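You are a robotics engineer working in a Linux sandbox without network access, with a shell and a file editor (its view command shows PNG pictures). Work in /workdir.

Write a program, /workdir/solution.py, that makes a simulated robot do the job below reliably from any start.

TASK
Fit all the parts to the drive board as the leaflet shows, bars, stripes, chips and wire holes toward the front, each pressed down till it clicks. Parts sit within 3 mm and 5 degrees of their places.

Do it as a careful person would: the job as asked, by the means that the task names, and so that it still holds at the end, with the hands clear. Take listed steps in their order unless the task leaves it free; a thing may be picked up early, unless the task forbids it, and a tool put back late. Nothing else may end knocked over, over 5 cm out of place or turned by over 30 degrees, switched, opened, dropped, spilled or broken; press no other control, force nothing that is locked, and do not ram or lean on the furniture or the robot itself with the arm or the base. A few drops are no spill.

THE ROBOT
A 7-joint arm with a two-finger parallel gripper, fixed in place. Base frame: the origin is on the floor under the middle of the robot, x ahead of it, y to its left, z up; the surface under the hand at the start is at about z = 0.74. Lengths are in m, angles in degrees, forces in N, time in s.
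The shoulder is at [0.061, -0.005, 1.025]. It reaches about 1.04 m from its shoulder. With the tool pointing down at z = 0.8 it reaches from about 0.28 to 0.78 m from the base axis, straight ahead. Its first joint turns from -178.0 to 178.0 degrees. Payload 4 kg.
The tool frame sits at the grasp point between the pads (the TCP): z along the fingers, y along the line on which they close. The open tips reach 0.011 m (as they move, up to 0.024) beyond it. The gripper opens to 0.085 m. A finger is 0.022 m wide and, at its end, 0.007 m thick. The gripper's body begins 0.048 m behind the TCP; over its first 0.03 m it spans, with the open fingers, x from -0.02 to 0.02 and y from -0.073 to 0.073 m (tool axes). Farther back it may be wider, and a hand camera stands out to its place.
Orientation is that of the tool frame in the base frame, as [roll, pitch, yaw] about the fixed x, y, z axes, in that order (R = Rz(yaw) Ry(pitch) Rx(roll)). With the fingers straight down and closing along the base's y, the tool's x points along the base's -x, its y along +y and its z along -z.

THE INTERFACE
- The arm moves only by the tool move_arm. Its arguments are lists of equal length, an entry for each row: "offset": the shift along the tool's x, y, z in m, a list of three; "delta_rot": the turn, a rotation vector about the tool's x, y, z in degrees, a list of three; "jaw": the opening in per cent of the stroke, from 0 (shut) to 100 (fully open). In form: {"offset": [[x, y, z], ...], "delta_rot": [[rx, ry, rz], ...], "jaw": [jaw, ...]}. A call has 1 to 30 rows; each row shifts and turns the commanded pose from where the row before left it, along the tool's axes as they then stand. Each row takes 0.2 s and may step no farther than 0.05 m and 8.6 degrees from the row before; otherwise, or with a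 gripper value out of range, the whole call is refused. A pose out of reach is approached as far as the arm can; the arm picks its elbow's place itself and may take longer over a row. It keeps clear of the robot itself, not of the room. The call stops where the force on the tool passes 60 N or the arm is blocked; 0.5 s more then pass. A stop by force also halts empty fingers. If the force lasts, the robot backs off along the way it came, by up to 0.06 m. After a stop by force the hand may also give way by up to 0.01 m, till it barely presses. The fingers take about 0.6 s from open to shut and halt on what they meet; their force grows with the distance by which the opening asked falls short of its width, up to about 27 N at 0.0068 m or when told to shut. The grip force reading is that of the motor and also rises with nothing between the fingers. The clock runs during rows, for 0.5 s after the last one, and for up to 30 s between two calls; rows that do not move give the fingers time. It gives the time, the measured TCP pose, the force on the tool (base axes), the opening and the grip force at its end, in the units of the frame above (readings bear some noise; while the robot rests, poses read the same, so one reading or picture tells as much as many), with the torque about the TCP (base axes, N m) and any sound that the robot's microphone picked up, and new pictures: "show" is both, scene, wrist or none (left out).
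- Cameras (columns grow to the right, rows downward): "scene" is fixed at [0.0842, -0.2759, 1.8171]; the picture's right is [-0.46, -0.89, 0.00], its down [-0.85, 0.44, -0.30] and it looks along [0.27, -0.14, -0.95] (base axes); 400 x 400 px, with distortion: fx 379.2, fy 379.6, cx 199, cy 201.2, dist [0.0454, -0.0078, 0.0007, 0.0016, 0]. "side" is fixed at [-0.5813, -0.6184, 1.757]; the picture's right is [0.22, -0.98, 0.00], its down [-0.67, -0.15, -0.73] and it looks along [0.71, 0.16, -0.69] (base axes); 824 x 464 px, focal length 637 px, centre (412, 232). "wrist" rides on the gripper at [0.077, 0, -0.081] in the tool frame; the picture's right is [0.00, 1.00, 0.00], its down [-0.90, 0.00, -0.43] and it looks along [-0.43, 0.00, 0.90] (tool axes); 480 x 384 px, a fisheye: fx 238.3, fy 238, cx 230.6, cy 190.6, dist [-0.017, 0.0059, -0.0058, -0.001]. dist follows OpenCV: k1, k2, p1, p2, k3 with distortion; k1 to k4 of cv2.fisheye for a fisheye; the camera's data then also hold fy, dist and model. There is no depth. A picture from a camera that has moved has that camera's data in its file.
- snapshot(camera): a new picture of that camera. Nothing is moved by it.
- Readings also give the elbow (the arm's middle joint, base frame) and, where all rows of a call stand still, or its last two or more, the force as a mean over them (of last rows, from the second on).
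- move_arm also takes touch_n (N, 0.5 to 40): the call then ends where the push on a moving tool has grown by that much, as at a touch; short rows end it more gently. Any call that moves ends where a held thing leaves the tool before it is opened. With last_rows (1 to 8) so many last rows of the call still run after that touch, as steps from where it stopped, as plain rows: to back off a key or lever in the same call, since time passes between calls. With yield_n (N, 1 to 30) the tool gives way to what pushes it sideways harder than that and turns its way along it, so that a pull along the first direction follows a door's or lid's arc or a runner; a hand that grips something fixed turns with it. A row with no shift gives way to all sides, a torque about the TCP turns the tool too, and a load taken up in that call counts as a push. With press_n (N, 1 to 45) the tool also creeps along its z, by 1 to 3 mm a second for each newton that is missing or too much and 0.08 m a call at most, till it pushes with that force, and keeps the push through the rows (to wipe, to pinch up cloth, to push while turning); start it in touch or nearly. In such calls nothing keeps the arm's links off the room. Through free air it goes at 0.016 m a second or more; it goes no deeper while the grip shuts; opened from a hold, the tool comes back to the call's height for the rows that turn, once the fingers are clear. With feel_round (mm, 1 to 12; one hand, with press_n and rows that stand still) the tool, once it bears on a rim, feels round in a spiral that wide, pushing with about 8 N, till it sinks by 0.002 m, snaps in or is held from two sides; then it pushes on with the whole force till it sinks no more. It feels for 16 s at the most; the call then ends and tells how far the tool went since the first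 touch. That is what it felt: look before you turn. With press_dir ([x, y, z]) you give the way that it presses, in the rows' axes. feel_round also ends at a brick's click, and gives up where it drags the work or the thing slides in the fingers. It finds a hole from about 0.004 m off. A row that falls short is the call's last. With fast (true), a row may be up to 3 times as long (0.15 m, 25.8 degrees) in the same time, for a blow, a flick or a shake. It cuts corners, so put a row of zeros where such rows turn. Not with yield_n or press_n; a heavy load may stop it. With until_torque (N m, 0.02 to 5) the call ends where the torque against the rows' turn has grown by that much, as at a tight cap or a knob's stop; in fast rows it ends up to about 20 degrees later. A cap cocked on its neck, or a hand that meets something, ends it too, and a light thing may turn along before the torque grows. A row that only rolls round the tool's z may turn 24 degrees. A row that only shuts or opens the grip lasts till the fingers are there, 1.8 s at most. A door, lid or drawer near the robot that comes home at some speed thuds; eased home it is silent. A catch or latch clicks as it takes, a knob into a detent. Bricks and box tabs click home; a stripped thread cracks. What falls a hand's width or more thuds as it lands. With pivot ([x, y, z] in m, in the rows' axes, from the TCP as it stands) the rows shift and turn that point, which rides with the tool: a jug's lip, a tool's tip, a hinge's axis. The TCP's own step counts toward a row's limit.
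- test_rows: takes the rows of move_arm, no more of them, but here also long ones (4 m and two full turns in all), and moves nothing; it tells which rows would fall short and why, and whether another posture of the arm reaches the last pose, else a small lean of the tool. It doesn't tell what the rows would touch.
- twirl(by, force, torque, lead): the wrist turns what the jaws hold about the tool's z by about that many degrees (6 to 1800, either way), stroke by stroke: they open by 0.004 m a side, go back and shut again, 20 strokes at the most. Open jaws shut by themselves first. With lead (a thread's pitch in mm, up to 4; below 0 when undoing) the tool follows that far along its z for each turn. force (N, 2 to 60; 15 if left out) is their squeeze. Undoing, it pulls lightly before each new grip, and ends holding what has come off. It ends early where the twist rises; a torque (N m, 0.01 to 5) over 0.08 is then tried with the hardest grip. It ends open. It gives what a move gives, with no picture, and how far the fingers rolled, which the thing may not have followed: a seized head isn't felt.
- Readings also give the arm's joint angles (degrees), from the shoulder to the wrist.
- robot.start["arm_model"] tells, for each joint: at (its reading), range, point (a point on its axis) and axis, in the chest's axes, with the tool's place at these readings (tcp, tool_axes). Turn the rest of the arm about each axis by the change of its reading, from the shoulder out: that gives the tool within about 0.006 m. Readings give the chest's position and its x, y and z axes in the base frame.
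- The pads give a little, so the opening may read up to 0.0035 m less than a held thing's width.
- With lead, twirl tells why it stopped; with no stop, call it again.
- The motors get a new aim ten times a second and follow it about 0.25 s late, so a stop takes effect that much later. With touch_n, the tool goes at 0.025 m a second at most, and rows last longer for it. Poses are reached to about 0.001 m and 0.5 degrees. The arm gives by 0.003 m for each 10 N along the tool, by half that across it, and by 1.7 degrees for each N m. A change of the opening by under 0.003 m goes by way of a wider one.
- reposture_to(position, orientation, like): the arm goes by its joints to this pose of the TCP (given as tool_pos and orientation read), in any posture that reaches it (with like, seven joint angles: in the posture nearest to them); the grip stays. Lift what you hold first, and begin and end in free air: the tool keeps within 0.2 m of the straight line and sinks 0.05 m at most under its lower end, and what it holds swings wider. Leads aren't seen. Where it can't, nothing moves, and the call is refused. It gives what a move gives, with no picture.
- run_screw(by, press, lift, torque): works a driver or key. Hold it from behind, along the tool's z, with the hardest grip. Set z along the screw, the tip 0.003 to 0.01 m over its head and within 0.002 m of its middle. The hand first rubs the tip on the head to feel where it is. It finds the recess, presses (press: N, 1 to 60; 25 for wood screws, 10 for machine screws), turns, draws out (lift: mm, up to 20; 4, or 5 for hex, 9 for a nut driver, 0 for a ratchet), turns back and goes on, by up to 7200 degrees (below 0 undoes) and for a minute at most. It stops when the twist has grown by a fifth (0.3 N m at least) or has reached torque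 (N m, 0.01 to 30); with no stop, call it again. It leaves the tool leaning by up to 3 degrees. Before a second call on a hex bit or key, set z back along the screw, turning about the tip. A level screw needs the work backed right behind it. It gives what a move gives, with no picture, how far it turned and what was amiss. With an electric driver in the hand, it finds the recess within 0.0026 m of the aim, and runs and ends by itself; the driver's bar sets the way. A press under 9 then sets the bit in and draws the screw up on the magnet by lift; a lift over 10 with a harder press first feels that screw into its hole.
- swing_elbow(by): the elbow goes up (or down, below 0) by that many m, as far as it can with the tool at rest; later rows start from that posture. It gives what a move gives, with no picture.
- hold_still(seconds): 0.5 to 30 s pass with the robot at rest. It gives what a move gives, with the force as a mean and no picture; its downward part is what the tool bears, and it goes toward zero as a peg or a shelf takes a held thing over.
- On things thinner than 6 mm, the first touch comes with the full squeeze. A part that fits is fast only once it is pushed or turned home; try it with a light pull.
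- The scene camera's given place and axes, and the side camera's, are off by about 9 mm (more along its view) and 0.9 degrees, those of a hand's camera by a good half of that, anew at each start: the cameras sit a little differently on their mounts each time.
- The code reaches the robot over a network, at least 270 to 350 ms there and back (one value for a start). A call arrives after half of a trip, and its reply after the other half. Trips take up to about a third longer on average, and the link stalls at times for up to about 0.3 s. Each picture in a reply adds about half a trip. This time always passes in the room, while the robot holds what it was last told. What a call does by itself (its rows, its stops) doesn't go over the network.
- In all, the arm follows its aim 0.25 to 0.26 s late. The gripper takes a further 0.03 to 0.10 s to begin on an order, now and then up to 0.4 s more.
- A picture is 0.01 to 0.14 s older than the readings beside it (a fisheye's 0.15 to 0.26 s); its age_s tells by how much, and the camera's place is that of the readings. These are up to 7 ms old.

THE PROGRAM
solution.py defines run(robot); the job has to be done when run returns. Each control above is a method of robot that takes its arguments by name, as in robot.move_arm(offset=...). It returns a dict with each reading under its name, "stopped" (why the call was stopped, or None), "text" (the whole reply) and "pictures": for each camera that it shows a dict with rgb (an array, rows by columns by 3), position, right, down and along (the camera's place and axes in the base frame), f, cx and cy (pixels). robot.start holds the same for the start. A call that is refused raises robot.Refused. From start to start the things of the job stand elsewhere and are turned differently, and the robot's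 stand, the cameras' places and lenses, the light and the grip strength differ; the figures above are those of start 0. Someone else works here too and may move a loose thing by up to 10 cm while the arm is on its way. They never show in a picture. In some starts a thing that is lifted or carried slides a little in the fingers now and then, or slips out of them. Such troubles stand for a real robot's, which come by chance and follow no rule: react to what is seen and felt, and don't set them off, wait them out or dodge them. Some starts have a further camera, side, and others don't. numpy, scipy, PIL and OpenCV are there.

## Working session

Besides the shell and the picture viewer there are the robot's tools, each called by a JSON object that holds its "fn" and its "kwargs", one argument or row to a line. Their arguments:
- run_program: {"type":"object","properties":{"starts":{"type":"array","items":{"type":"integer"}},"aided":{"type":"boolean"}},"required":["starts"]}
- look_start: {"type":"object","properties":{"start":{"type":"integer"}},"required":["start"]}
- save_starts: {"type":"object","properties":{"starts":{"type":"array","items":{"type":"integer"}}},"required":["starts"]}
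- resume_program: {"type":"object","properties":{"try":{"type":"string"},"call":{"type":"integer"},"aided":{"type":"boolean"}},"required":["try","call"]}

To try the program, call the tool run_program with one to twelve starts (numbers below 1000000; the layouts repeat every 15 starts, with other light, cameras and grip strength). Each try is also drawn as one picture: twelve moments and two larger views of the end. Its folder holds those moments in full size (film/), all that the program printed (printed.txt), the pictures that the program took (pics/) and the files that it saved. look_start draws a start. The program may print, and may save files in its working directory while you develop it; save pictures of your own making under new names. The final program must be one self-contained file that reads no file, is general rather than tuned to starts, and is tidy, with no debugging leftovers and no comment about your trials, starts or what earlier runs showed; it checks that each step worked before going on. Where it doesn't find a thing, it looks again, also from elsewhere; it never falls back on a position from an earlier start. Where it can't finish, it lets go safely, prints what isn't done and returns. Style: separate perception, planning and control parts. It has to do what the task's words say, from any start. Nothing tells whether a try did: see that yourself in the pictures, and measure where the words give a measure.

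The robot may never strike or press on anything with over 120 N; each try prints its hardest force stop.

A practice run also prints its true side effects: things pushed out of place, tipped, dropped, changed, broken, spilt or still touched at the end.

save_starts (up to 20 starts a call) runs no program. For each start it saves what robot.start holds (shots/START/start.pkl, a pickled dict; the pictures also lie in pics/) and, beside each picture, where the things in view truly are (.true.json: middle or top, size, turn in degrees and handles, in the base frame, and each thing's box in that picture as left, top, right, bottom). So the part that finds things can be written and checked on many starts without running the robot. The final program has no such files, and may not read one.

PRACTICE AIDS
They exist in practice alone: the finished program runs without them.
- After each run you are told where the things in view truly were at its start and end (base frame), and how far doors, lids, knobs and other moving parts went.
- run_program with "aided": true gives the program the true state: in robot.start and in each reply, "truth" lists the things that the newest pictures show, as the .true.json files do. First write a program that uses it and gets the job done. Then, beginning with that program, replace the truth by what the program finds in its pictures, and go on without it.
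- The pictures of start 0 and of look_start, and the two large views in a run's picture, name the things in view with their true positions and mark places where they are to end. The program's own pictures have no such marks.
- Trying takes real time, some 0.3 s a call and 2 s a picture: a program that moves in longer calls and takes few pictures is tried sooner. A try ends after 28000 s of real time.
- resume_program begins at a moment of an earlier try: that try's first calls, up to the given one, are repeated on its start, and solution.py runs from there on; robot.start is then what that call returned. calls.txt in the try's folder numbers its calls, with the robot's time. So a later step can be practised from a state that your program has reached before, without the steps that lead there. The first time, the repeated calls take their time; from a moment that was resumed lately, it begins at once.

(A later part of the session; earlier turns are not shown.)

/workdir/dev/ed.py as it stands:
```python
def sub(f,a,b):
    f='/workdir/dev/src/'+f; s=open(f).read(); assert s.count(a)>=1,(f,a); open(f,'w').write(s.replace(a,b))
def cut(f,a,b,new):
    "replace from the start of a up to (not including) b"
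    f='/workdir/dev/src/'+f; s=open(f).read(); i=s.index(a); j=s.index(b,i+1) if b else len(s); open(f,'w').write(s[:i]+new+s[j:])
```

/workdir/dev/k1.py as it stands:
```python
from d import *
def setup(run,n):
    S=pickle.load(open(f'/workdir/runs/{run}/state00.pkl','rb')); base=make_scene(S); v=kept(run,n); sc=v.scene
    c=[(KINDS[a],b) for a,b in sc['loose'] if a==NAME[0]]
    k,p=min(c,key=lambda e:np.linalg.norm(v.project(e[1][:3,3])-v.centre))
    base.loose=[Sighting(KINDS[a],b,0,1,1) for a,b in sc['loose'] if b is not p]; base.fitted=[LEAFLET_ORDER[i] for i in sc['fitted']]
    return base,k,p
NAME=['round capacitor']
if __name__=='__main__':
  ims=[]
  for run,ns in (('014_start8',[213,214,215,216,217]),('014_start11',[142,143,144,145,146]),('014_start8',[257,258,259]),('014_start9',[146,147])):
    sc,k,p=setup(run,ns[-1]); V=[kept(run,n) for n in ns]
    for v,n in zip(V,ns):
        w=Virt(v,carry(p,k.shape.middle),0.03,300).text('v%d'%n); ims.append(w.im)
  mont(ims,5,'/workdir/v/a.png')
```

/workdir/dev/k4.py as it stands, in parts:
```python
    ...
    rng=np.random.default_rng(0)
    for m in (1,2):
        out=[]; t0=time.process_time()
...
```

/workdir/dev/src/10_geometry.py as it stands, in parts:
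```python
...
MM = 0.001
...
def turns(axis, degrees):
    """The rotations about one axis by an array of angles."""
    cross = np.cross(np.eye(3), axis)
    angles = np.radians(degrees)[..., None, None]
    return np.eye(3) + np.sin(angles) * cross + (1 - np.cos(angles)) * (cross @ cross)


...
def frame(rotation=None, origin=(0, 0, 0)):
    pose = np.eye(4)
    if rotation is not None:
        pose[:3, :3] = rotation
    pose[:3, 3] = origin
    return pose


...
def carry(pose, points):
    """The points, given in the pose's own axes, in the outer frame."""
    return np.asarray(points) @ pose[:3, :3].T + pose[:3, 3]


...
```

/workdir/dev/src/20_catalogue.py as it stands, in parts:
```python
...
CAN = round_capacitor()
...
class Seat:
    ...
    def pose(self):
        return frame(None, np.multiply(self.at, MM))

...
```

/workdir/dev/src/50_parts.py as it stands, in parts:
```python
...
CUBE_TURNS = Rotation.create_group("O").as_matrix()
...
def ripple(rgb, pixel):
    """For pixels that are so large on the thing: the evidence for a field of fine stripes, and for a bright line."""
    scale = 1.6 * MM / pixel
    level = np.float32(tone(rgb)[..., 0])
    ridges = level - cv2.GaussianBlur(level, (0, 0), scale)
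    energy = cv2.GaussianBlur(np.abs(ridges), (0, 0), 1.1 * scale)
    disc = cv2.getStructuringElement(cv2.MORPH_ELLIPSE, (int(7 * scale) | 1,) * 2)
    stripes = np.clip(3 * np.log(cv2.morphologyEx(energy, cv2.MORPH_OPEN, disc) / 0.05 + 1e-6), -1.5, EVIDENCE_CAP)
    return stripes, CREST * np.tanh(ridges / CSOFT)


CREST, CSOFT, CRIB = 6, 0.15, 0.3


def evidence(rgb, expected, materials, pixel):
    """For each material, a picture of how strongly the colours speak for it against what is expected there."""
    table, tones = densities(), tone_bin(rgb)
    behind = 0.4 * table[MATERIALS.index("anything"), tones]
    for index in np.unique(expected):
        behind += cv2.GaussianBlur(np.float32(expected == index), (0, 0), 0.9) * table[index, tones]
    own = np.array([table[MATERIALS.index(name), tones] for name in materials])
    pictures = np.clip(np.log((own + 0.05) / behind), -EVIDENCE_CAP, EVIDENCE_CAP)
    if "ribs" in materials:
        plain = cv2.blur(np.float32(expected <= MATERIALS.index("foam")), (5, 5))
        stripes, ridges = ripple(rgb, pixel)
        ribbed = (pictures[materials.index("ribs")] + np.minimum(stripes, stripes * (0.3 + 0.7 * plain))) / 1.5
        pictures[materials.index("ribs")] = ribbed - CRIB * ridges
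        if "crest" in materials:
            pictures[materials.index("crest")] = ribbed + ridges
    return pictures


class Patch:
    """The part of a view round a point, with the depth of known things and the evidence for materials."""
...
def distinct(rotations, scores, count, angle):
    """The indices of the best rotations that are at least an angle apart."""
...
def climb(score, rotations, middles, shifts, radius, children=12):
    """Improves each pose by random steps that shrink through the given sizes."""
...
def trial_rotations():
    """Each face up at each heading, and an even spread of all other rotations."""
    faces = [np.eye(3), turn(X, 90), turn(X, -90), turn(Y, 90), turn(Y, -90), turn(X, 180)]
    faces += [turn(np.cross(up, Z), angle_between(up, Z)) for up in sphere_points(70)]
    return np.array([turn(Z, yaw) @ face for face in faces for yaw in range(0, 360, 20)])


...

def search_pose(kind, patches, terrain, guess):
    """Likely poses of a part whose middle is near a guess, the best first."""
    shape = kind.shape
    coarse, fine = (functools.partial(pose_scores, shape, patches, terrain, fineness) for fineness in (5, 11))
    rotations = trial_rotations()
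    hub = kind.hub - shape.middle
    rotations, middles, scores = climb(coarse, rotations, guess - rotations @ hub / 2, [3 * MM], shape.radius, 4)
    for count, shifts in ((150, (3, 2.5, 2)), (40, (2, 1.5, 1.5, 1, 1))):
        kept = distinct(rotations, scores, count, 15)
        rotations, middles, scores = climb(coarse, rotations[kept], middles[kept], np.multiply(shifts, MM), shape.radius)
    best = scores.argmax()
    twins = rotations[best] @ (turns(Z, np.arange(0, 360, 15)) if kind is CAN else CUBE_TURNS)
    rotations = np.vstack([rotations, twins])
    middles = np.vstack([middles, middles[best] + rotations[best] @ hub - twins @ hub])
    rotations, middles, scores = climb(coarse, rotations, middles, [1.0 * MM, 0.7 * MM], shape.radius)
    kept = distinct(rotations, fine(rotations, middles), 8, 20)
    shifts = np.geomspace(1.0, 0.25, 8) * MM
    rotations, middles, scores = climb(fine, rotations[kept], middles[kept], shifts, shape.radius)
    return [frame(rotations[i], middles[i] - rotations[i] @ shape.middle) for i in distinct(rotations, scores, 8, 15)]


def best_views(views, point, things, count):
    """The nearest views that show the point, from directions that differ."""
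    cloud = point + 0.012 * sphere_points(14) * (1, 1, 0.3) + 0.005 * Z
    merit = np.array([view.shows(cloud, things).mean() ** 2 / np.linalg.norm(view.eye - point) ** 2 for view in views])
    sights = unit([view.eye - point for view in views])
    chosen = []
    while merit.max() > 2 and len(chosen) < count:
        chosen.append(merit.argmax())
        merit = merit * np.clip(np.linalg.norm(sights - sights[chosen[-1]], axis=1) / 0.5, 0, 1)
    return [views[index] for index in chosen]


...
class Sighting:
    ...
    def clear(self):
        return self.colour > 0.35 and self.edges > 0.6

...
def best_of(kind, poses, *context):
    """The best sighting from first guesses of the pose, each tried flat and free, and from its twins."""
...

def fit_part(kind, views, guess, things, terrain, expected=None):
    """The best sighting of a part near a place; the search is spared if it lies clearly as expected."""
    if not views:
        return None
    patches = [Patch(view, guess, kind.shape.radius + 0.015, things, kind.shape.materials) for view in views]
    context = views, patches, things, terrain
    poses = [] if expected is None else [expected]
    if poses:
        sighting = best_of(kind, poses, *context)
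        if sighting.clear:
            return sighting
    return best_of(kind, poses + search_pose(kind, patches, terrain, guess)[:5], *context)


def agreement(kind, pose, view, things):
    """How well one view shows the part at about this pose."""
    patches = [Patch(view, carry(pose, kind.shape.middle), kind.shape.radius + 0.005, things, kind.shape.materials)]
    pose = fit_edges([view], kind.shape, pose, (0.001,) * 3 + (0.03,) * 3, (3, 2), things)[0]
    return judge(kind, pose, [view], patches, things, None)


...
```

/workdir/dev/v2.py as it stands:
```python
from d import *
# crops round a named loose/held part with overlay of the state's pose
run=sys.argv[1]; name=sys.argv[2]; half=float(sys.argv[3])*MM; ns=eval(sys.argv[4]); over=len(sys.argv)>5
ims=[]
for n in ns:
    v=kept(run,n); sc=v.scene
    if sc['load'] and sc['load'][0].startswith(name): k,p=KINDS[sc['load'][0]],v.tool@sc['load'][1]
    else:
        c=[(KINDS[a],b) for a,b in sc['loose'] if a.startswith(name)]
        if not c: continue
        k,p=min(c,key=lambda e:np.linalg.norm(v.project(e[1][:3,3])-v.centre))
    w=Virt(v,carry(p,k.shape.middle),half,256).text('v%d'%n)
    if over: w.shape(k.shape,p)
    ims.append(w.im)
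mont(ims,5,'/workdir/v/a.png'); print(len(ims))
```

```bash
cd /workdir/dev && python3 - <<'E'
from ed import *
sub('50_parts.py','''CREST * np.tanh(ridges / CSOFT)


CREST, CSOFT, CRIB = 6, 0.15, 0.3
''','''5 * np.tanh(ridges / 0.15)
''')
sub('50_parts.py','ribbed - CRIB * ridges','ribbed - 0.2 * ridges')
cut('50_parts.py','def search_pose','def best_views','''def likeliest(shape, score, rotations, middles):
    """The best few of many poses, each finely improved."""
    kept = distinct(rotations, score(rotations, middles), 8, 12)
    rotations, middles, scores = climb(score, rotations[kept], middles[kept], np.geomspace(1.0, 0.25, 8) * MM, shape.radius)
    return [frame(rotations[i], middles[i] - rotations[i] @ shape.middle) for i in distinct(rotations, scores, 4, 12)]


def search_pose(kind, patches, terrain, guess):
    """Likely poses of a part whose middle is near a guess, the best first."""
    shape = kind.shape
    coarse, fine = (functools.partial(pose_scores, shape, patches, terrain, fineness) for fineness in (5, 11))
    rotations = trial_rotations()
    hub = kind.hub - shape.middle
    rotations, middles, scores = climb(coarse, rotations, guess - rotations @ hub / 2, [3 * MM], shape.radius, 4)
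    for count, shifts in ((150, (3, 2.5, 2)), (40, (2, 1.5, 1.5, 1, 1))):
        kept = distinct(rotations, scores, count, 15)
        rotations, middles, scores = climb(coarse, rotations[kept], middles[kept], np.multiply(shifts, MM), shape.radius)
    best = scores.argmax()
    twins = rotations[best] @ (turns(Z, np.arange(0, 360, 15)) if kind is CAN else CUBE_TURNS)
    rotations = np.vstack([rotations, twins])
    middles = np.vstack([middles, middles[best] + rotations[best] @ hub - twins @ hub])
    return likeliest(shape, fine, *climb(coarse, rotations, middles, [1.0 * MM, 0.7 * MM], shape.radius)[:2])


def search_round(kind, patches, terrain, pose):
    """Likely poses among those that are a little turned and shifted from one."""
    shape, random = kind.shape, np.random.default_rng(0)
    score = functools.partial(pose_scores, shape, patches, terrain, 8)
    rotations = Rotation.from_rotvec(random.normal(0, 0.25, (80, 3))).as_matrix() @ pose[:3, :3]
    middles = carry(pose, shape.middle) + random.normal(0, 4 * MM, (80, 3))
    return likeliest(shape, score, *climb(score, rotations, middles, np.geomspace(2.5, 0.8, 7) * MM, shape.radius)[:2])


''')
cut('50_parts.py','def fit_part','def agreement','''def fit_part(kind, views, guess, things, terrain, expected=None):
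    """The best sighting of a part near a place; the search ends as soon as one is clear."""
    if not views:
        return None
    patches = [Patch(view, guess, kind.shape.radius + 0.015, things, kind.shape.materials) for view in views]
    context = views, patches, things, terrain
    best = None if expected is None else best_of(kind, [expected], *context)
    if not (best and best.clear):
        best = best_of(kind, ([best.pose] if best else []) + search_pose(kind, patches, terrain, guess), *context)
    if not best.clear and best.colour > 0.15:
        best = best_of(kind, [best.pose] + search_round(kind, patches, terrain, best.pose)[:2], *context)
    return best


''')
E
sed -i '/^sol.CREST/d; s/for m in (1,2)/for m in (1,2,3)/' k4.py
(OMP_NUM_THREADS=1 python3 k4.py "[('014_start0',[765,766,767,768,769,770,776,777,778,779,780],781),('014_start8',[206,207,208,209,210],211)]" 2>&1 | tail -12 | cut -c1-420 >/tmp/a.txt &  OMP_NUM_THREADS=1 python3 v2.py 014_start0 orange 30 '[247,248,249,250,252,258]' o | tail -1; wait; cat /tmp/a.txt)
```

```text
6
ref (np.float64(2.1669525554423177), np.float64(2.0130005596906213)) 0.7109867067999658 0.7688487738551666 21.82738982841501
1 0.9s ok [3 90 e0.56 s16547 vs e0.69 s18909] ok ok ok [1 6 e0.79 s13994 vs e0.83 s14681] ok ok ok [2 8 e0.61 s12390 vs e0.68 s12806] [2 9 e0.81 s13028 vs e0.83 s15024] ok ok ok ok ok
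2 1.7s [4 3 e0.56 s25587 vs e0.74 s35927] ok ok ok ok ok ok ok ok ok ok ok ok ok ok
3 2.6s ok ok ok ok [6 9 e0.42 s26790 vs e0.69 s42436] ok ok ok ok ok ok ok ok ok
ref (np.float64(0.2778905301644099), np.float64(0.7626439956699871)) 0.6687623132623329 0.9486583346488838 11.98426017611399
1 0.6s ok ok ok ok ok ok ok ok ok ok ok
2 1.5s ok ok ok ok [8 3 e0.49 s28171 vs e0.72 s36354] ok ok ok ok ok
3 1.8s ok ok ok ok ok ok ok ok ok
ref (np.float64(0.38135089755408735), np.float64(0.15957671370138599)) 0.7740800322285132 0.956495891419159 0.00012253659663407406
1 0.6s ok ok ok ok ok
2 1.2s ok ok ok ok
3 1.9s ok ok ok
```

View /workdir/v/a.png

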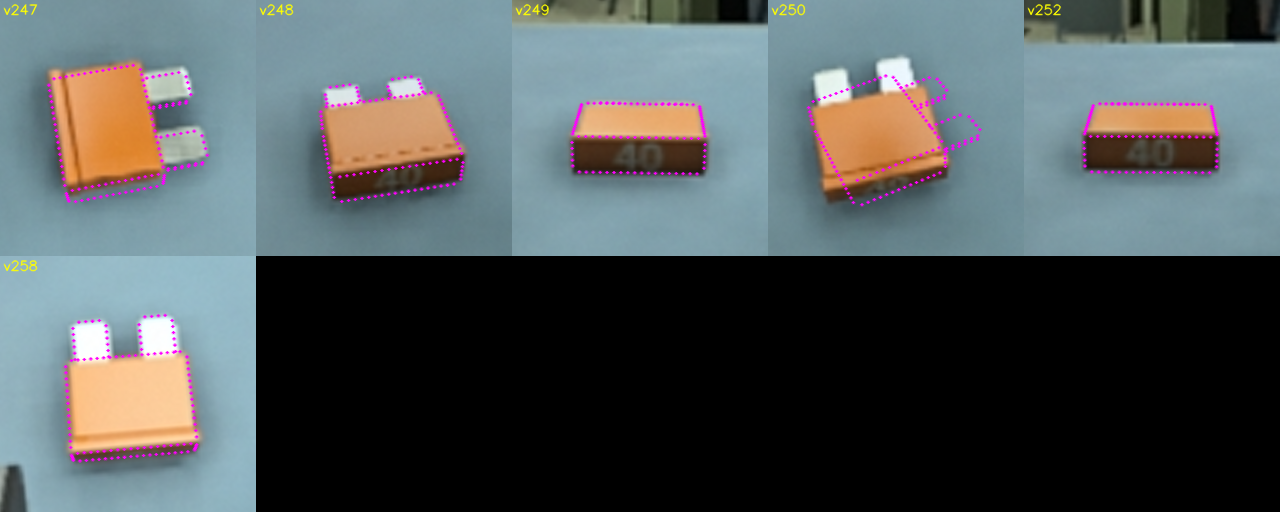

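```bash
cd /workdir; wc -l dev/src/*; cat dev/src/00_head* dev/src/80_arm*
```

```text
    17 dev/src/00_head.py
   245 dev/src/10_geometry.py
   219 dev/src/20_catalogue.py
   149 dev/src/30_views.py
   119 dev/src/35_board.py
   106 dev/src/40_colour.py
   126 dev/src/45_furniture.py
   395 dev/src/50_parts.py
    41 dev/src/55_scene.py
   110 dev/src/60_kinematics.py
   279 dev/src/70_grasps.py
    46 dev/src/75_routes.py
   122 dev/src/80_arm.py
   388 dev/src/85_job.py
  2362 total
"""Fits the nineteen parts of the drive board in the order of its leaflet.

The file has five sections: geometry, the catalogue of things, perception,
planning and control. Poses are 4 x 4 matrices in the base frame, lengths are
in metres (in the catalogue in millimetres) and angles are in degrees.
"""
import dataclasses
import functools
import itertools
from dataclasses import dataclass, field

import cv2
import numpy as np
from scipy import ndimage
from scipy.spatial import ConvexHull
from scipy.spatial.transform import Rotation



# =============================================================================
# Control: the arm
# =============================================================================

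class Arm:
    """The robot's controls in terms of poses in the base frame.

    The aim is the commanded pose, and the bias is how far off it the tool has lately come to rest.
    """

    def __init__(self, robot):
        self.robot = robot
        self.kinematics = Kinematics(robot.start)
        self.jaw = STROKE
        self.sounds = []
        self.note(robot.start)
        self.aim, self.bias = self.pose, np.zeros(3)

    def note(self, reply):
        self.reply = reply
        self.pose = frame(Rotation.from_euler("xyz", reply["orientation"], degrees=True).as_matrix(),
                          reply["tool_pos"])
        self.joints = np.array(reply["joint angles"])
        self.opening = max(reply["grip_width"], 0.0)
        self.force = np.array(reply.get("mean force", reply["force"]))
        self.stopped = reply["stopped"]
        self.sounds += [line for line in reply["text"].splitlines() if line.startswith("heard")]

    def heard(self, *words):
        return any(word in sound for word in words for sound in self.sounds)

    def rows(self, path, step, swing=8.0):
        """Rows that lead the commanded pose through the poses of the path."""
        offsets, rotations, pose = [], [], self.aim
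        for goal in path:
            distance, angle = apart(pose, goal)
            count = int(max(distance / step, angle / swing)) + 1
            for following in [between(pose, goal, (row + 1) / count) for row in range(count)]:
                change = inverse(pose) @ following
                offsets.append(change[:3, 3].tolist())
                rotations.append(rotvec(change[:3, :3]).tolist())
                pose = following
        return offsets, rotations

    def move(self, *path, step=0.04, rest=0, **options):
        """Moves through the poses and rests for some rows; False if the arm was stopped or fell short."""
        offsets, rotations = (rows + [[0, 0, 0]] * rest for rows in self.rows(path, step))
        for first in range(0, len(offsets), 30):
            chunk = slice(first, first + 30)
            self.note(self.robot.move_arm(offset=offsets[chunk], delta_rot=rotations[chunk],
                                          jaw=[100 * self.jaw / STROKE] * len(offsets[chunk]), **options))
            if self.stopped:
                break
        goal = path[-1] if path else self.aim
        distance, angle = apart(goal, self.pose)
        if self.stopped or distance > 0.012 or angle > 4:
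            self.aim, self.bias = self.pose, np.zeros(3)
            return False
        if path:
            trust = np.clip(apart(self.aim, goal)[0] / 0.03, 0.6, 1)
            self.aim, self.bias = goal, trust * (self.pose - goal)[:3, 3] + (1 - trust) * self.bias
        return True

    def steer(self, goal, step, touch=None):
        """A short straight move that allows for the bias; with a touch, False where something pushes back so hard."""
        goal = shifted(goal, -self.bias)
        arrived = self.move(goal, step=step, **({"touch_n": touch} if touch else {}))
        if not arrived and apart(goal, self.pose)[1] < 1:
            self.aim = frame(goal[:3, :3], self.pose[:3, 3])
        return arrived

    def shift(self, by, step, **options):
        return self.move(shifted(self.aim, by), step=step, **options)

    def press(self, newtons, **options):
        """Pushes straight down with a force."""
        self.move(rest=3, press_n=newtons, press_dir=(-self.aim[2, :3]).tolist(), **options)
        self.aim, self.bias = self.pose, np.zeros(3)

    def relax(self):
        """Backs off till the tool barely presses."""
        for _ in range(3):
            self.move(rest=2)
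            if self.force[2] < 2.0:
                break
            self.shift(Z * self.force[2] * 0.35 * MM, 0.004)

    def raise_elbow(self):
        self.note(self.robot.swing_elbow(by=0.3))

    def can_follow(self, path):
        offsets, rotations = self.rows(path[:-2:1 + len(path) // 24] + path[-2:], step=1.0, swing=90.0)
        try:
            reply = self.robot.test_rows(offset=offsets, delta_rot=rotations, jaw=[100] * len(offsets))
        except self.robot.Refused:
            return False
        self.tested = reply["text"]  # DEV
        return "would fall short" not in reply

    def set_jaw(self, opening):
        self.jaw = float(np.clip(opening, 0, STROKE))
        self.move(rest=3)

    def swing(self, pose, like):
        """Goes to the pose by the joints; False if that was refused or stopped."""
        angles = Rotation.from_matrix(pose[:3, :3]).as_euler("xyz", degrees=True)
        try:
            self.note(self.robot.reposture_to(position=pose[:3, 3].tolist(), orientation=angles.tolist(),
                                              like=like.tolist()))
        except self.robot.Refused as refusal:
            self.stopped = str(refusal)
            trace('swing refused', self.stopped, self.joints, like)  # DEV
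            return False
        self.aim, self.bias = self.pose if self.stopped else pose, np.zeros(3)
        return not self.stopped

    def look(self):
        """A picture from the hand, taken at rest."""
        self.move(rest=1, show="wrist")
        return View(self.reply["pictures"]["wrist"], self.pose, self.opening)
```

```bash
cd /workdir; cat dev/src/85_job*
```

```text
# =============================================================================
# Control: the job
# =============================================================================

CLOSE, WIDE = 0.14, 0.27
MOVES_PER_PART = 10
CLICKS = ("snap", "click")
SURVEYS = [[(0.4, -0.17), (0.2, -0.19), (0, -0.19), (-0.2, -0.19), (-0.4, -0.17),
            (-0.38, 0.08), (-0.19, 0.09), (0, 0.09), (0.19, 0.09), (0.38, 0.08)],
           [(0.48, 0.17), (0.28, 0.2), (0.1, 0.02), (-0.1, 0.02), (-0.28, 0.2), (-0.48, 0.13),
            (-0.48, -0.08), (-0.29, -0.05), (-0.3, -0.27), (0, -0.27), (0.3, -0.27), (0.29, -0.05), (0.48, -0.08)]]


class Setback(Exception):
    """A step did not work out; the job looks again and goes on from what it then sees."""


@dataclass
class Load:
    """The part in the hand, with its pose in the tool's frame and its width between the pads."""
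    part: Sighting
    grip: np.ndarray
    width: float


class Job:
    def __init__(self, robot):
        self.robot, self.arm = robot, Arm(robot)
        self.kinematics = self.arm.kinematics
        self.camera = inverse(self.arm.pose) @ View(robot.start["pictures"]["wrist"]).given
        self.mount, self.gain = np.eye(4), np.ones(3)
        self.scene = self.load = None
        self.failed_grasps = []

    # Moving and looking

    def follow(self, goal, onward=None):
        """Goes to the goal over everything known; False if the arm's posture lets it not get there, or not onward."""
        points = np.vstack(hand_points(round(self.arm.opening, 3)))
        if self.load:
            points = np.vstack([points, carry(self.load.grip, self.load.part.kind.shape.corners)])
        for path in routes(self.kinematics, self.arm.aim, self.arm.joints, goal, self.scene.terrain(), points):
            if self.arm.can_follow(path + [goal if onward is None else onward]):
                arrived = self.arm.move(*path[:-1]) and self.arm.move(goal, step=0.02)
                self.check_load()
                if not arrived:
                    raise Setback(f"the arm was stopped on its way ({self.arm.stopped})")
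                return True
        return False

    def unwind(self, goal):
        """Brings the arm, high over the bench, into the best posture for the goal."""
        kinematics, arm = self.kinematics, self.arm
        trace('unwind', arm.joints, getattr(arm, 'tested', '')[:160])  # DEV
        if not self.follow(kinematics.aloft(arm.aim)):
            arm.shift(max(BENCH + 0.2 - arm.aim[2, 3], 0) * Z, 0.02)
        best = kinematics.posture(goal, arm.joints)
        for pose in kinematics.turning_poses(goal, arm.aim):
            swung = arm.swing(pose, kinematics.posture(pose, best))
            self.check_load()
            if swung:
                break

    def travel(self, goal, onward=None):
        arm = self.arm
        if abs(arm.joints[2]) > 65:
            arm.raise_elbow()
        if (self.kinematics.twisted(arm.joints) and not self.load) or not self.follow(goal, onward):
            self.unwind(goal)
            if not self.follow(goal, onward):
                raise Setback("the arm finds no way to its goal")

    def check_load(self):
        if self.load and self.arm.opening < 0.5 * self.load.width:
            load, self.load = self.load, None
            load.part.pose = self.arm.pose @ load.grip
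            trace('lost', self.arm.stopped, self.arm.sounds[-2:], self.arm.pose[:3, 3], self.arm.opening / MM)  # DEV
            self.search(load.part)
            raise Setback(f"the {load.part.kind.name} slipped out of the fingers")

    def look(self):
        view = self.arm.look()
        view.pose, view.gain = view.given @ self.mount, self.gain
        balance(view, self.scene.board, self.scene.things())
        keep(view)  # DEV
        return view

    def look_at(self, point, distance, earlier=(), part=None):
        """A picture of a point from a new side, or None if the camera can't get there."""
        things = self.scene.things(without=[part])
        if self.arm.jaw < STROKE:
            self.arm.set_jaw(STROKE)
        for pose in viewpoints(self.kinematics, self.camera, point, distance, things, self.scene.terrain(),
                               self.arm.aim, earlier)[:3]:
            try:
                self.travel(pose)
            except Setback:
                continue
            return self.look()

    def sweep(self, places, distance):
        views = [self.look_at(carry(self.scene.board, (x, y, 0.02)), distance) for x, y in places]
        return [view for view in views if view]

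    # Finding things

    def find_board(self):
        """Finds the board from afar, then measures it and the hand camera's mount from near by."""
        board, _ = locate_board(View(self.robot.start["pictures"]["scene"]), (0.45, 0), 0.6)
        self.scene = Scene(board)
        views = []
        for half in (0.08, 0.25):
            views.append(self.look_at(self.scene.board[:3, 3] + 0.03 * Z, 0.3, views))
            self.scene = Scene(locate_board(views[-1], self.scene.board[:3, 3], half)[0])
            for side, x in ((135, 0.07), (45, -0.07), (-45, 0.07), (-135, -0.07)):
                point = carry(self.scene.board, (x, 0, 0.03))
                rotations = [pointing_down(heading(point - self.kinematics.shoulder) + side, pitch) for pitch in (10, 0, 20, -10)]
                poses = [frame(each, point - each @ (self.camera[:3, 3] + 0.19 * self.camera[:3, 2])) for each in rotations]
                for pose, strain in zip(poses, self.kinematics.strains(poses)):
                    if strain < 2:
                        self.travel(pose)
                        views.append(self.look())
                        break
            board, mount, share = calibrate(views, self.scene.board, np.eye(4))
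            trace('board', board[:3, 3] / MM, heading(board[:3, 0]), mount[:3, 3] / MM, rotvec(mount[:3, :3]), share)  # DEV
            if share > 0.6:
                self.scene, self.mount, self.camera = Scene(board), mount, self.camera @ mount
                return views
        raise Setback("the board is not to be found")

    def survey(self):
        views = self.find_board() + self.sweep(SURVEYS[0], WIDE)
        self.scene.map_furniture(views)
        self.gain = np.median([view.gain for view in views], 0)
        self.update_parts(views)

    def update_parts(self, views):
        """Forgets the parts that the views show to be gone, and adds those that were missing."""
        scene = self.scene
        for part in list(scene.loose):
            things = scene.things(without=[part])
            near = best_views(views, part.middle, things, 2)
            if near and not any(agreement(part.kind, part.pose, view, things).credible for view in near):
                scene.loose.remove(part)
        missing = [seat.kind for seat in LEAFLET_ORDER if seat not in scene.fitted]
        for part in scene.loose:
            missing.remove(part.kind)
        if missing:
            scene.loose += find_parts(missing, views, scene.things(), scene.terrain())
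        trace('parts', len(scene.loose), 'of', 19 - len(scene.fitted), 'sought', [k.name for k in missing][:4])  # DEV

    def look_round(self, point):
        """Brings the knowledge of the parts near a point up to date."""
        views = []
        for _ in range(3):
            views += filter(None, [self.look_at(np.array([*point[:2], BENCH + 0.02]), 0.23, views)])
        self.update_parts(views)

    def search(self, part):
        """Looks round the place where a part has gone missing."""
        if part in self.scene.loose:
            self.scene.loose.remove(part)
        self.look_round(part.middle)

    def candidates(self, kind):
        """The loose parts of a kind; the bench is searched if none is known."""
        for places in (*SURVEYS, None):
            found = [part for part in self.scene.loose if part.kind is kind]
            if found or places is None:
                return found
            self.update_parts(self.sweep(places, WIDE if places is SURVEYS[0] else 0.22))

    def refit(self, part, views):
        """Updates a part from close views, the newest last; raises a setback if it has gone."""
        things, terrain = self.scene.things(without=[part]), self.scene.terrain(without=[part])
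        if len(views) > 1 and not agreement(part.kind, part.pose, views[-1], things).credible:
            del views[:-1]
        sighting = fit_part(part.kind, views[-4:], part.middle, things, terrain, part.pose)
        trace('see', part.kind.name, len(views), describe(sighting, part, self.scene))  # DEV
        if not (sighting and sighting.credible):
            self.search(part)
            raise Setback(f"the {part.kind.name} is not where it was")
        part.__dict__.update(sighting.__dict__)

    def inspect(self, part):
        """Close views of a part, till its pose is beyond doubt."""
        views = []
        for _ in range(5):
            views += filter(None, [self.look_at(part.middle, CLOSE, views, part)])
            self.refit(part, views)
            if len(views) > 1 and part.certain:
                break
        return views

    # Handling parts

    def reach_for(self, transfer, views):
        """Brings the open fingers round the part, after a last look from just above it."""
        arm, part = self.arm, transfer.part
        planned = part.pose @ transfer.grasp
        arm.set_jaw(transfer.width + 2 * transfer.pick_gap)
        self.failed_grasps.append(planned)
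        self.travel(planned @ frame(None, -0.048 * Z), planned)
        views.append(self.look())
        self.refit(part, views)
        tool = part.pose @ transfer.grasp
        distance, angle = apart(planned, tool)
        if distance > 3 * MM or angle > 6:
            self.failed_grasps.pop()
            raise Setback(f"the {part.kind.name} lies otherwise than it seemed")
        arm.steer(tool @ frame(None, -0.036 * Z), 0.006)
        for depth, step in ((0.02, 0.005), (0.008, 0.004), (0, 0.002)):
            if not arm.steer(tool @ frame(None, -depth * Z), step, touch=3):
                break
        trace('grasp', bool(arm.stopped), (arm.pose[:3, 3] - tool[:3, 3]) / MM @ tool[:3, :3], arm.force)  # DEV
        if apart(tool, arm.pose)[0] > 3.5 * MM:
            self.withdraw()
            self.look_round(part.middle)
            raise Setback(f"a finger touched something on the way to the {part.kind.name}")
        if arm.stopped:
            arm.shift(0.8 * MM * Z, 0.002)

    def pick(self, transfer, views):
        arm, part = self.arm, transfer.part
        self.reach_for(transfer, views)
        arm.set_jaw(0)
        trace('closed', round(arm.opening / MM, 1), transfer.width / MM, arm.force, arm.reply['gripper_force'])  # DEV
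        if arm.opening < 0.5 * transfer.width or (not transfer.rough and abs(arm.opening - transfer.width) > 3.6 * MM):
            arm.set_jaw(max(arm.opening, transfer.width) + 2 * transfer.pick_gap)
            self.withdraw()
            raise Setback(f"the fingers missed the {part.kind.name}")
        grip = inverse(transfer.grasp)
        grip[::2, 3] = (inverse(arm.pose) @ part.pose)[::2, 3]
        self.scene.loose.remove(part)
        self.load = Load(part, grip, arm.opening if transfer.rough else transfer.width)
        arm.shift(0.016 * Z, 0.006)
        trace('lifted', round(arm.opening / MM, 1), arm.force, extra(arm.reply)[1:])  # DEV
        self.check_load()

    def withdraw(self):
        self.arm.shift(-0.03 * self.arm.aim[:3, 2], 0.01)

    def look_at_load(self):
        """Measures the part's place in the fingers anew, and returns the picture."""
        load, view = self.load, self.look()
        self.check_load()
        pose, share = locate_held(view, load.part.kind, view.tool @ load.grip, self.scene.things())
        if share > 0.5:
            load.grip = inverse(view.tool) @ pose
        return view

    def release(self, gap):
        """Lets go of the part, which is then a loose one."""
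        load, self.load = self.load, None
        self.arm.relax()
        load.part.pose = self.arm.pose @ load.grip
        self.scene.loose.append(load.part)
        self.arm.set_jaw(self.arm.opening + 2 * gap)

    def put_down(self, transfer):
        arm, load = self.arm, self.load
        tool = transfer.goal @ inverse(load.grip)
        self.travel(shifted(tool, 0.03 * Z), tool)
        if not transfer.rough:
            self.look_at_load()
        tool = transfer.goal @ inverse(load.grip)
        for height, step in ((0.016, 0.005), (0.004, 0.004), (-0.008, 0.0012)):
            if not arm.steer(shifted(tool, height * Z), step, touch=2):
                break
        trace('put', bool(arm.stopped), (arm.pose[:3, 3] - tool[:3, 3]) / MM, arm.force)  # DEV
        self.check_load()
        self.release(transfer.drop_gap)
        self.withdraw()
        self.failed_grasps.clear()

    def line_up(self, transfer, seat):
        """Brings the pins just over their holes; returns the tool's pose with the part seated, and the gap to open by."""
        arm, load, kind = self.arm, self.load, seat.kind
        tool = transfer.goal @ inverse(load.grip)
        self.travel(shifted(tool, (kind.pin_length + 0.016) * Z), tool)
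        view = self.look_at_load()
        things = [*self.scene.parts(), (kind.shape, view.tool @ load.grip)]
        board = fit_edges([view], BOARD, self.scene.board, (MM, MM, 0.2 * MM, 0.001, 0.001, 0.003), (3, 2, 1.5), things)[0]
        trace('board seen', offset(board, self.scene.board, np.eye(3), seat.pose[:3, 3]))  # DEV
        planned, tool, gap = tool, board @ inverse(self.scene.board) @ transfer.goal @ inverse(load.grip), transfer.drop_gap
        distance, angle = apart(planned, tool)
        if distance > 3.5 * MM or angle > 6:
            (cost,), (gap,) = room_costs(self.scene.terrain(), tool[None], load.width)
            if np.isinf(cost + self.kinematics.strains([tool])[0]):
                raise Setback(f"the {kind.name} has slid too far in the fingers")
        for height in (0.009, 0.003):
            arm.steer(shifted(tool, (kind.pin_length + height) * Z), 0.004, touch=4)
        return tool, gap

    def insert(self, transfer, seat):
        """Sets the held part into its socket and presses it till it clicks."""
        arm, kind = self.arm, seat.kind
        for spiral in (3, 5, 6):
            tool, gap = self.line_up(transfer, seat)
            arm.sounds.clear()
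            arm.steer(tool, 0.0015, touch=4)
            trace('down', bool(arm.stopped), (arm.pose[:3, 3] - tool[:3, 3]) / MM, arm.force, arm.sounds)  # DEV
            if not arm.heard(*CLICKS):
                arm.press(18, feel_round=spiral)
                trace('pressed', (arm.stopped or '')[:50], (arm.pose[:3, 3] - tool[:3, 3]) / MM, arm.force, arm.sounds, extra(arm.reply)[1:])  # DEV
            self.check_load()
            sunk = arm.pose[2, 3] - tool[2, 3] < 0.45 * kind.pin_length
            if sunk and not arm.heard(*CLICKS):
                arm.press(25)
                trace('pressed more', (arm.pose[:3, 3] - tool[:3, 3]) / MM, arm.force, arm.sounds)  # DEV
            if sunk or arm.heard(*CLICKS):
                self.release(gap)
                arm.shift(0.03 * Z, 0.006)
                trace('left', arm.force, arm.sounds)  # DEV
                return
            arm.shift(0.012 * Z, 0.006)
        raise Setback(f"the {kind.name} does not go into its socket")

    def press_home(self, seat):
        """Presses on the top of a part that stands in its socket, with the fingers shut."""
        arm = self.arm
        top = carry(self.scene.board @ seat.pose, (0, 0, seat.kind.height))
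        tool = pressing_pose(self.scene, self.kinematics, top)
        arm.set_jaw(0)
        self.travel(shifted(tool, (seat.kind.pin_length + 0.012) * Z), tool)
        arm.steer(shifted(tool, -0.003 * Z), 0.002, touch=4)
        arm.press(22)
        trace('home', (arm.pose[:3, 3] - tool[:3, 3]) / MM, arm.force, arm.sounds)  # DEV
        arm.shift(0.025 * Z, 0.006)

    def confirm(self, part, seat):
        """Makes sure that a part just let go of has clicked into its seat."""
        if not self.arm.heard(*CLICKS) or self.arm.heard("pop"):
            self.inspect(part)
            aside, above, angle = seat_error(self.scene, seat, part.pose)
            trace('unsure', aside / MM, above / MM, angle)  # DEV
            if aside > 3 * MM or angle > 12:
                raise Setback(f"the {part.kind.name} has not stayed in its socket")
            self.press_home(seat)
        self.scene.loose.remove(part)
        self.scene.fitted.append(seat)

    def put_aside(self):
        """Empties the hand on a free spot."""
        load = self.load
        load.part.pose = self.arm.pose @ load.grip
        self.put_down(way_down(self.scene, self.kinematics, load.part, load.grip, load.width))

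    def next_transfer(self, seat):
        """The next move toward filling a seat, with the close views of the part to be moved."""
        parts = self.candidates(seat.kind)
        if not parts:
            raise Setback(f"no {seat.kind.name} is to be found")
        part = parts[0]
        if len(parts) > 1:
            part = min(parts, key=lambda each: Planner(self.scene, self.kinematics, each, seat, self.failed_grasps).best().cost)
        views = self.inspect(part)
        transfer = Planner(self.scene, self.kinematics, part, seat, self.failed_grasps).best()
        if np.isinf(transfer.cost):
            other = obstacle(self.scene, self.kinematics, part, seat)
            if other is None:
                raise Setback(f"there is no way to take the {part.kind.name}")
            views = self.inspect(other)
            transfer = Planner(self.scene, self.kinematics, other, seat, self.failed_grasps).aside()
            if np.isinf(transfer.cost):
                raise Setback(f"the {other.kind.name} can't be moved out of the way")
        trace('plan', describe_transfer(transfer))  # DEV
        return transfer, views

    def fit(self, seat):
        """Brings a part to its seat, with as many moves and new tries as that takes, up to a limit."""
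        self.failed_grasps.clear()
        for _ in range(MOVES_PER_PART):
            try:
                if self.load:
                    self.put_aside()
                transfer, views = self.next_transfer(seat)
                self.pick(transfer, views)
                if not transfer.final:
                    self.put_down(transfer)
                    continue
                self.insert(transfer, seat)
                self.confirm(transfer.part, seat)
                return
            except Setback as setback:
                print(f"Setback: {setback}.")
```

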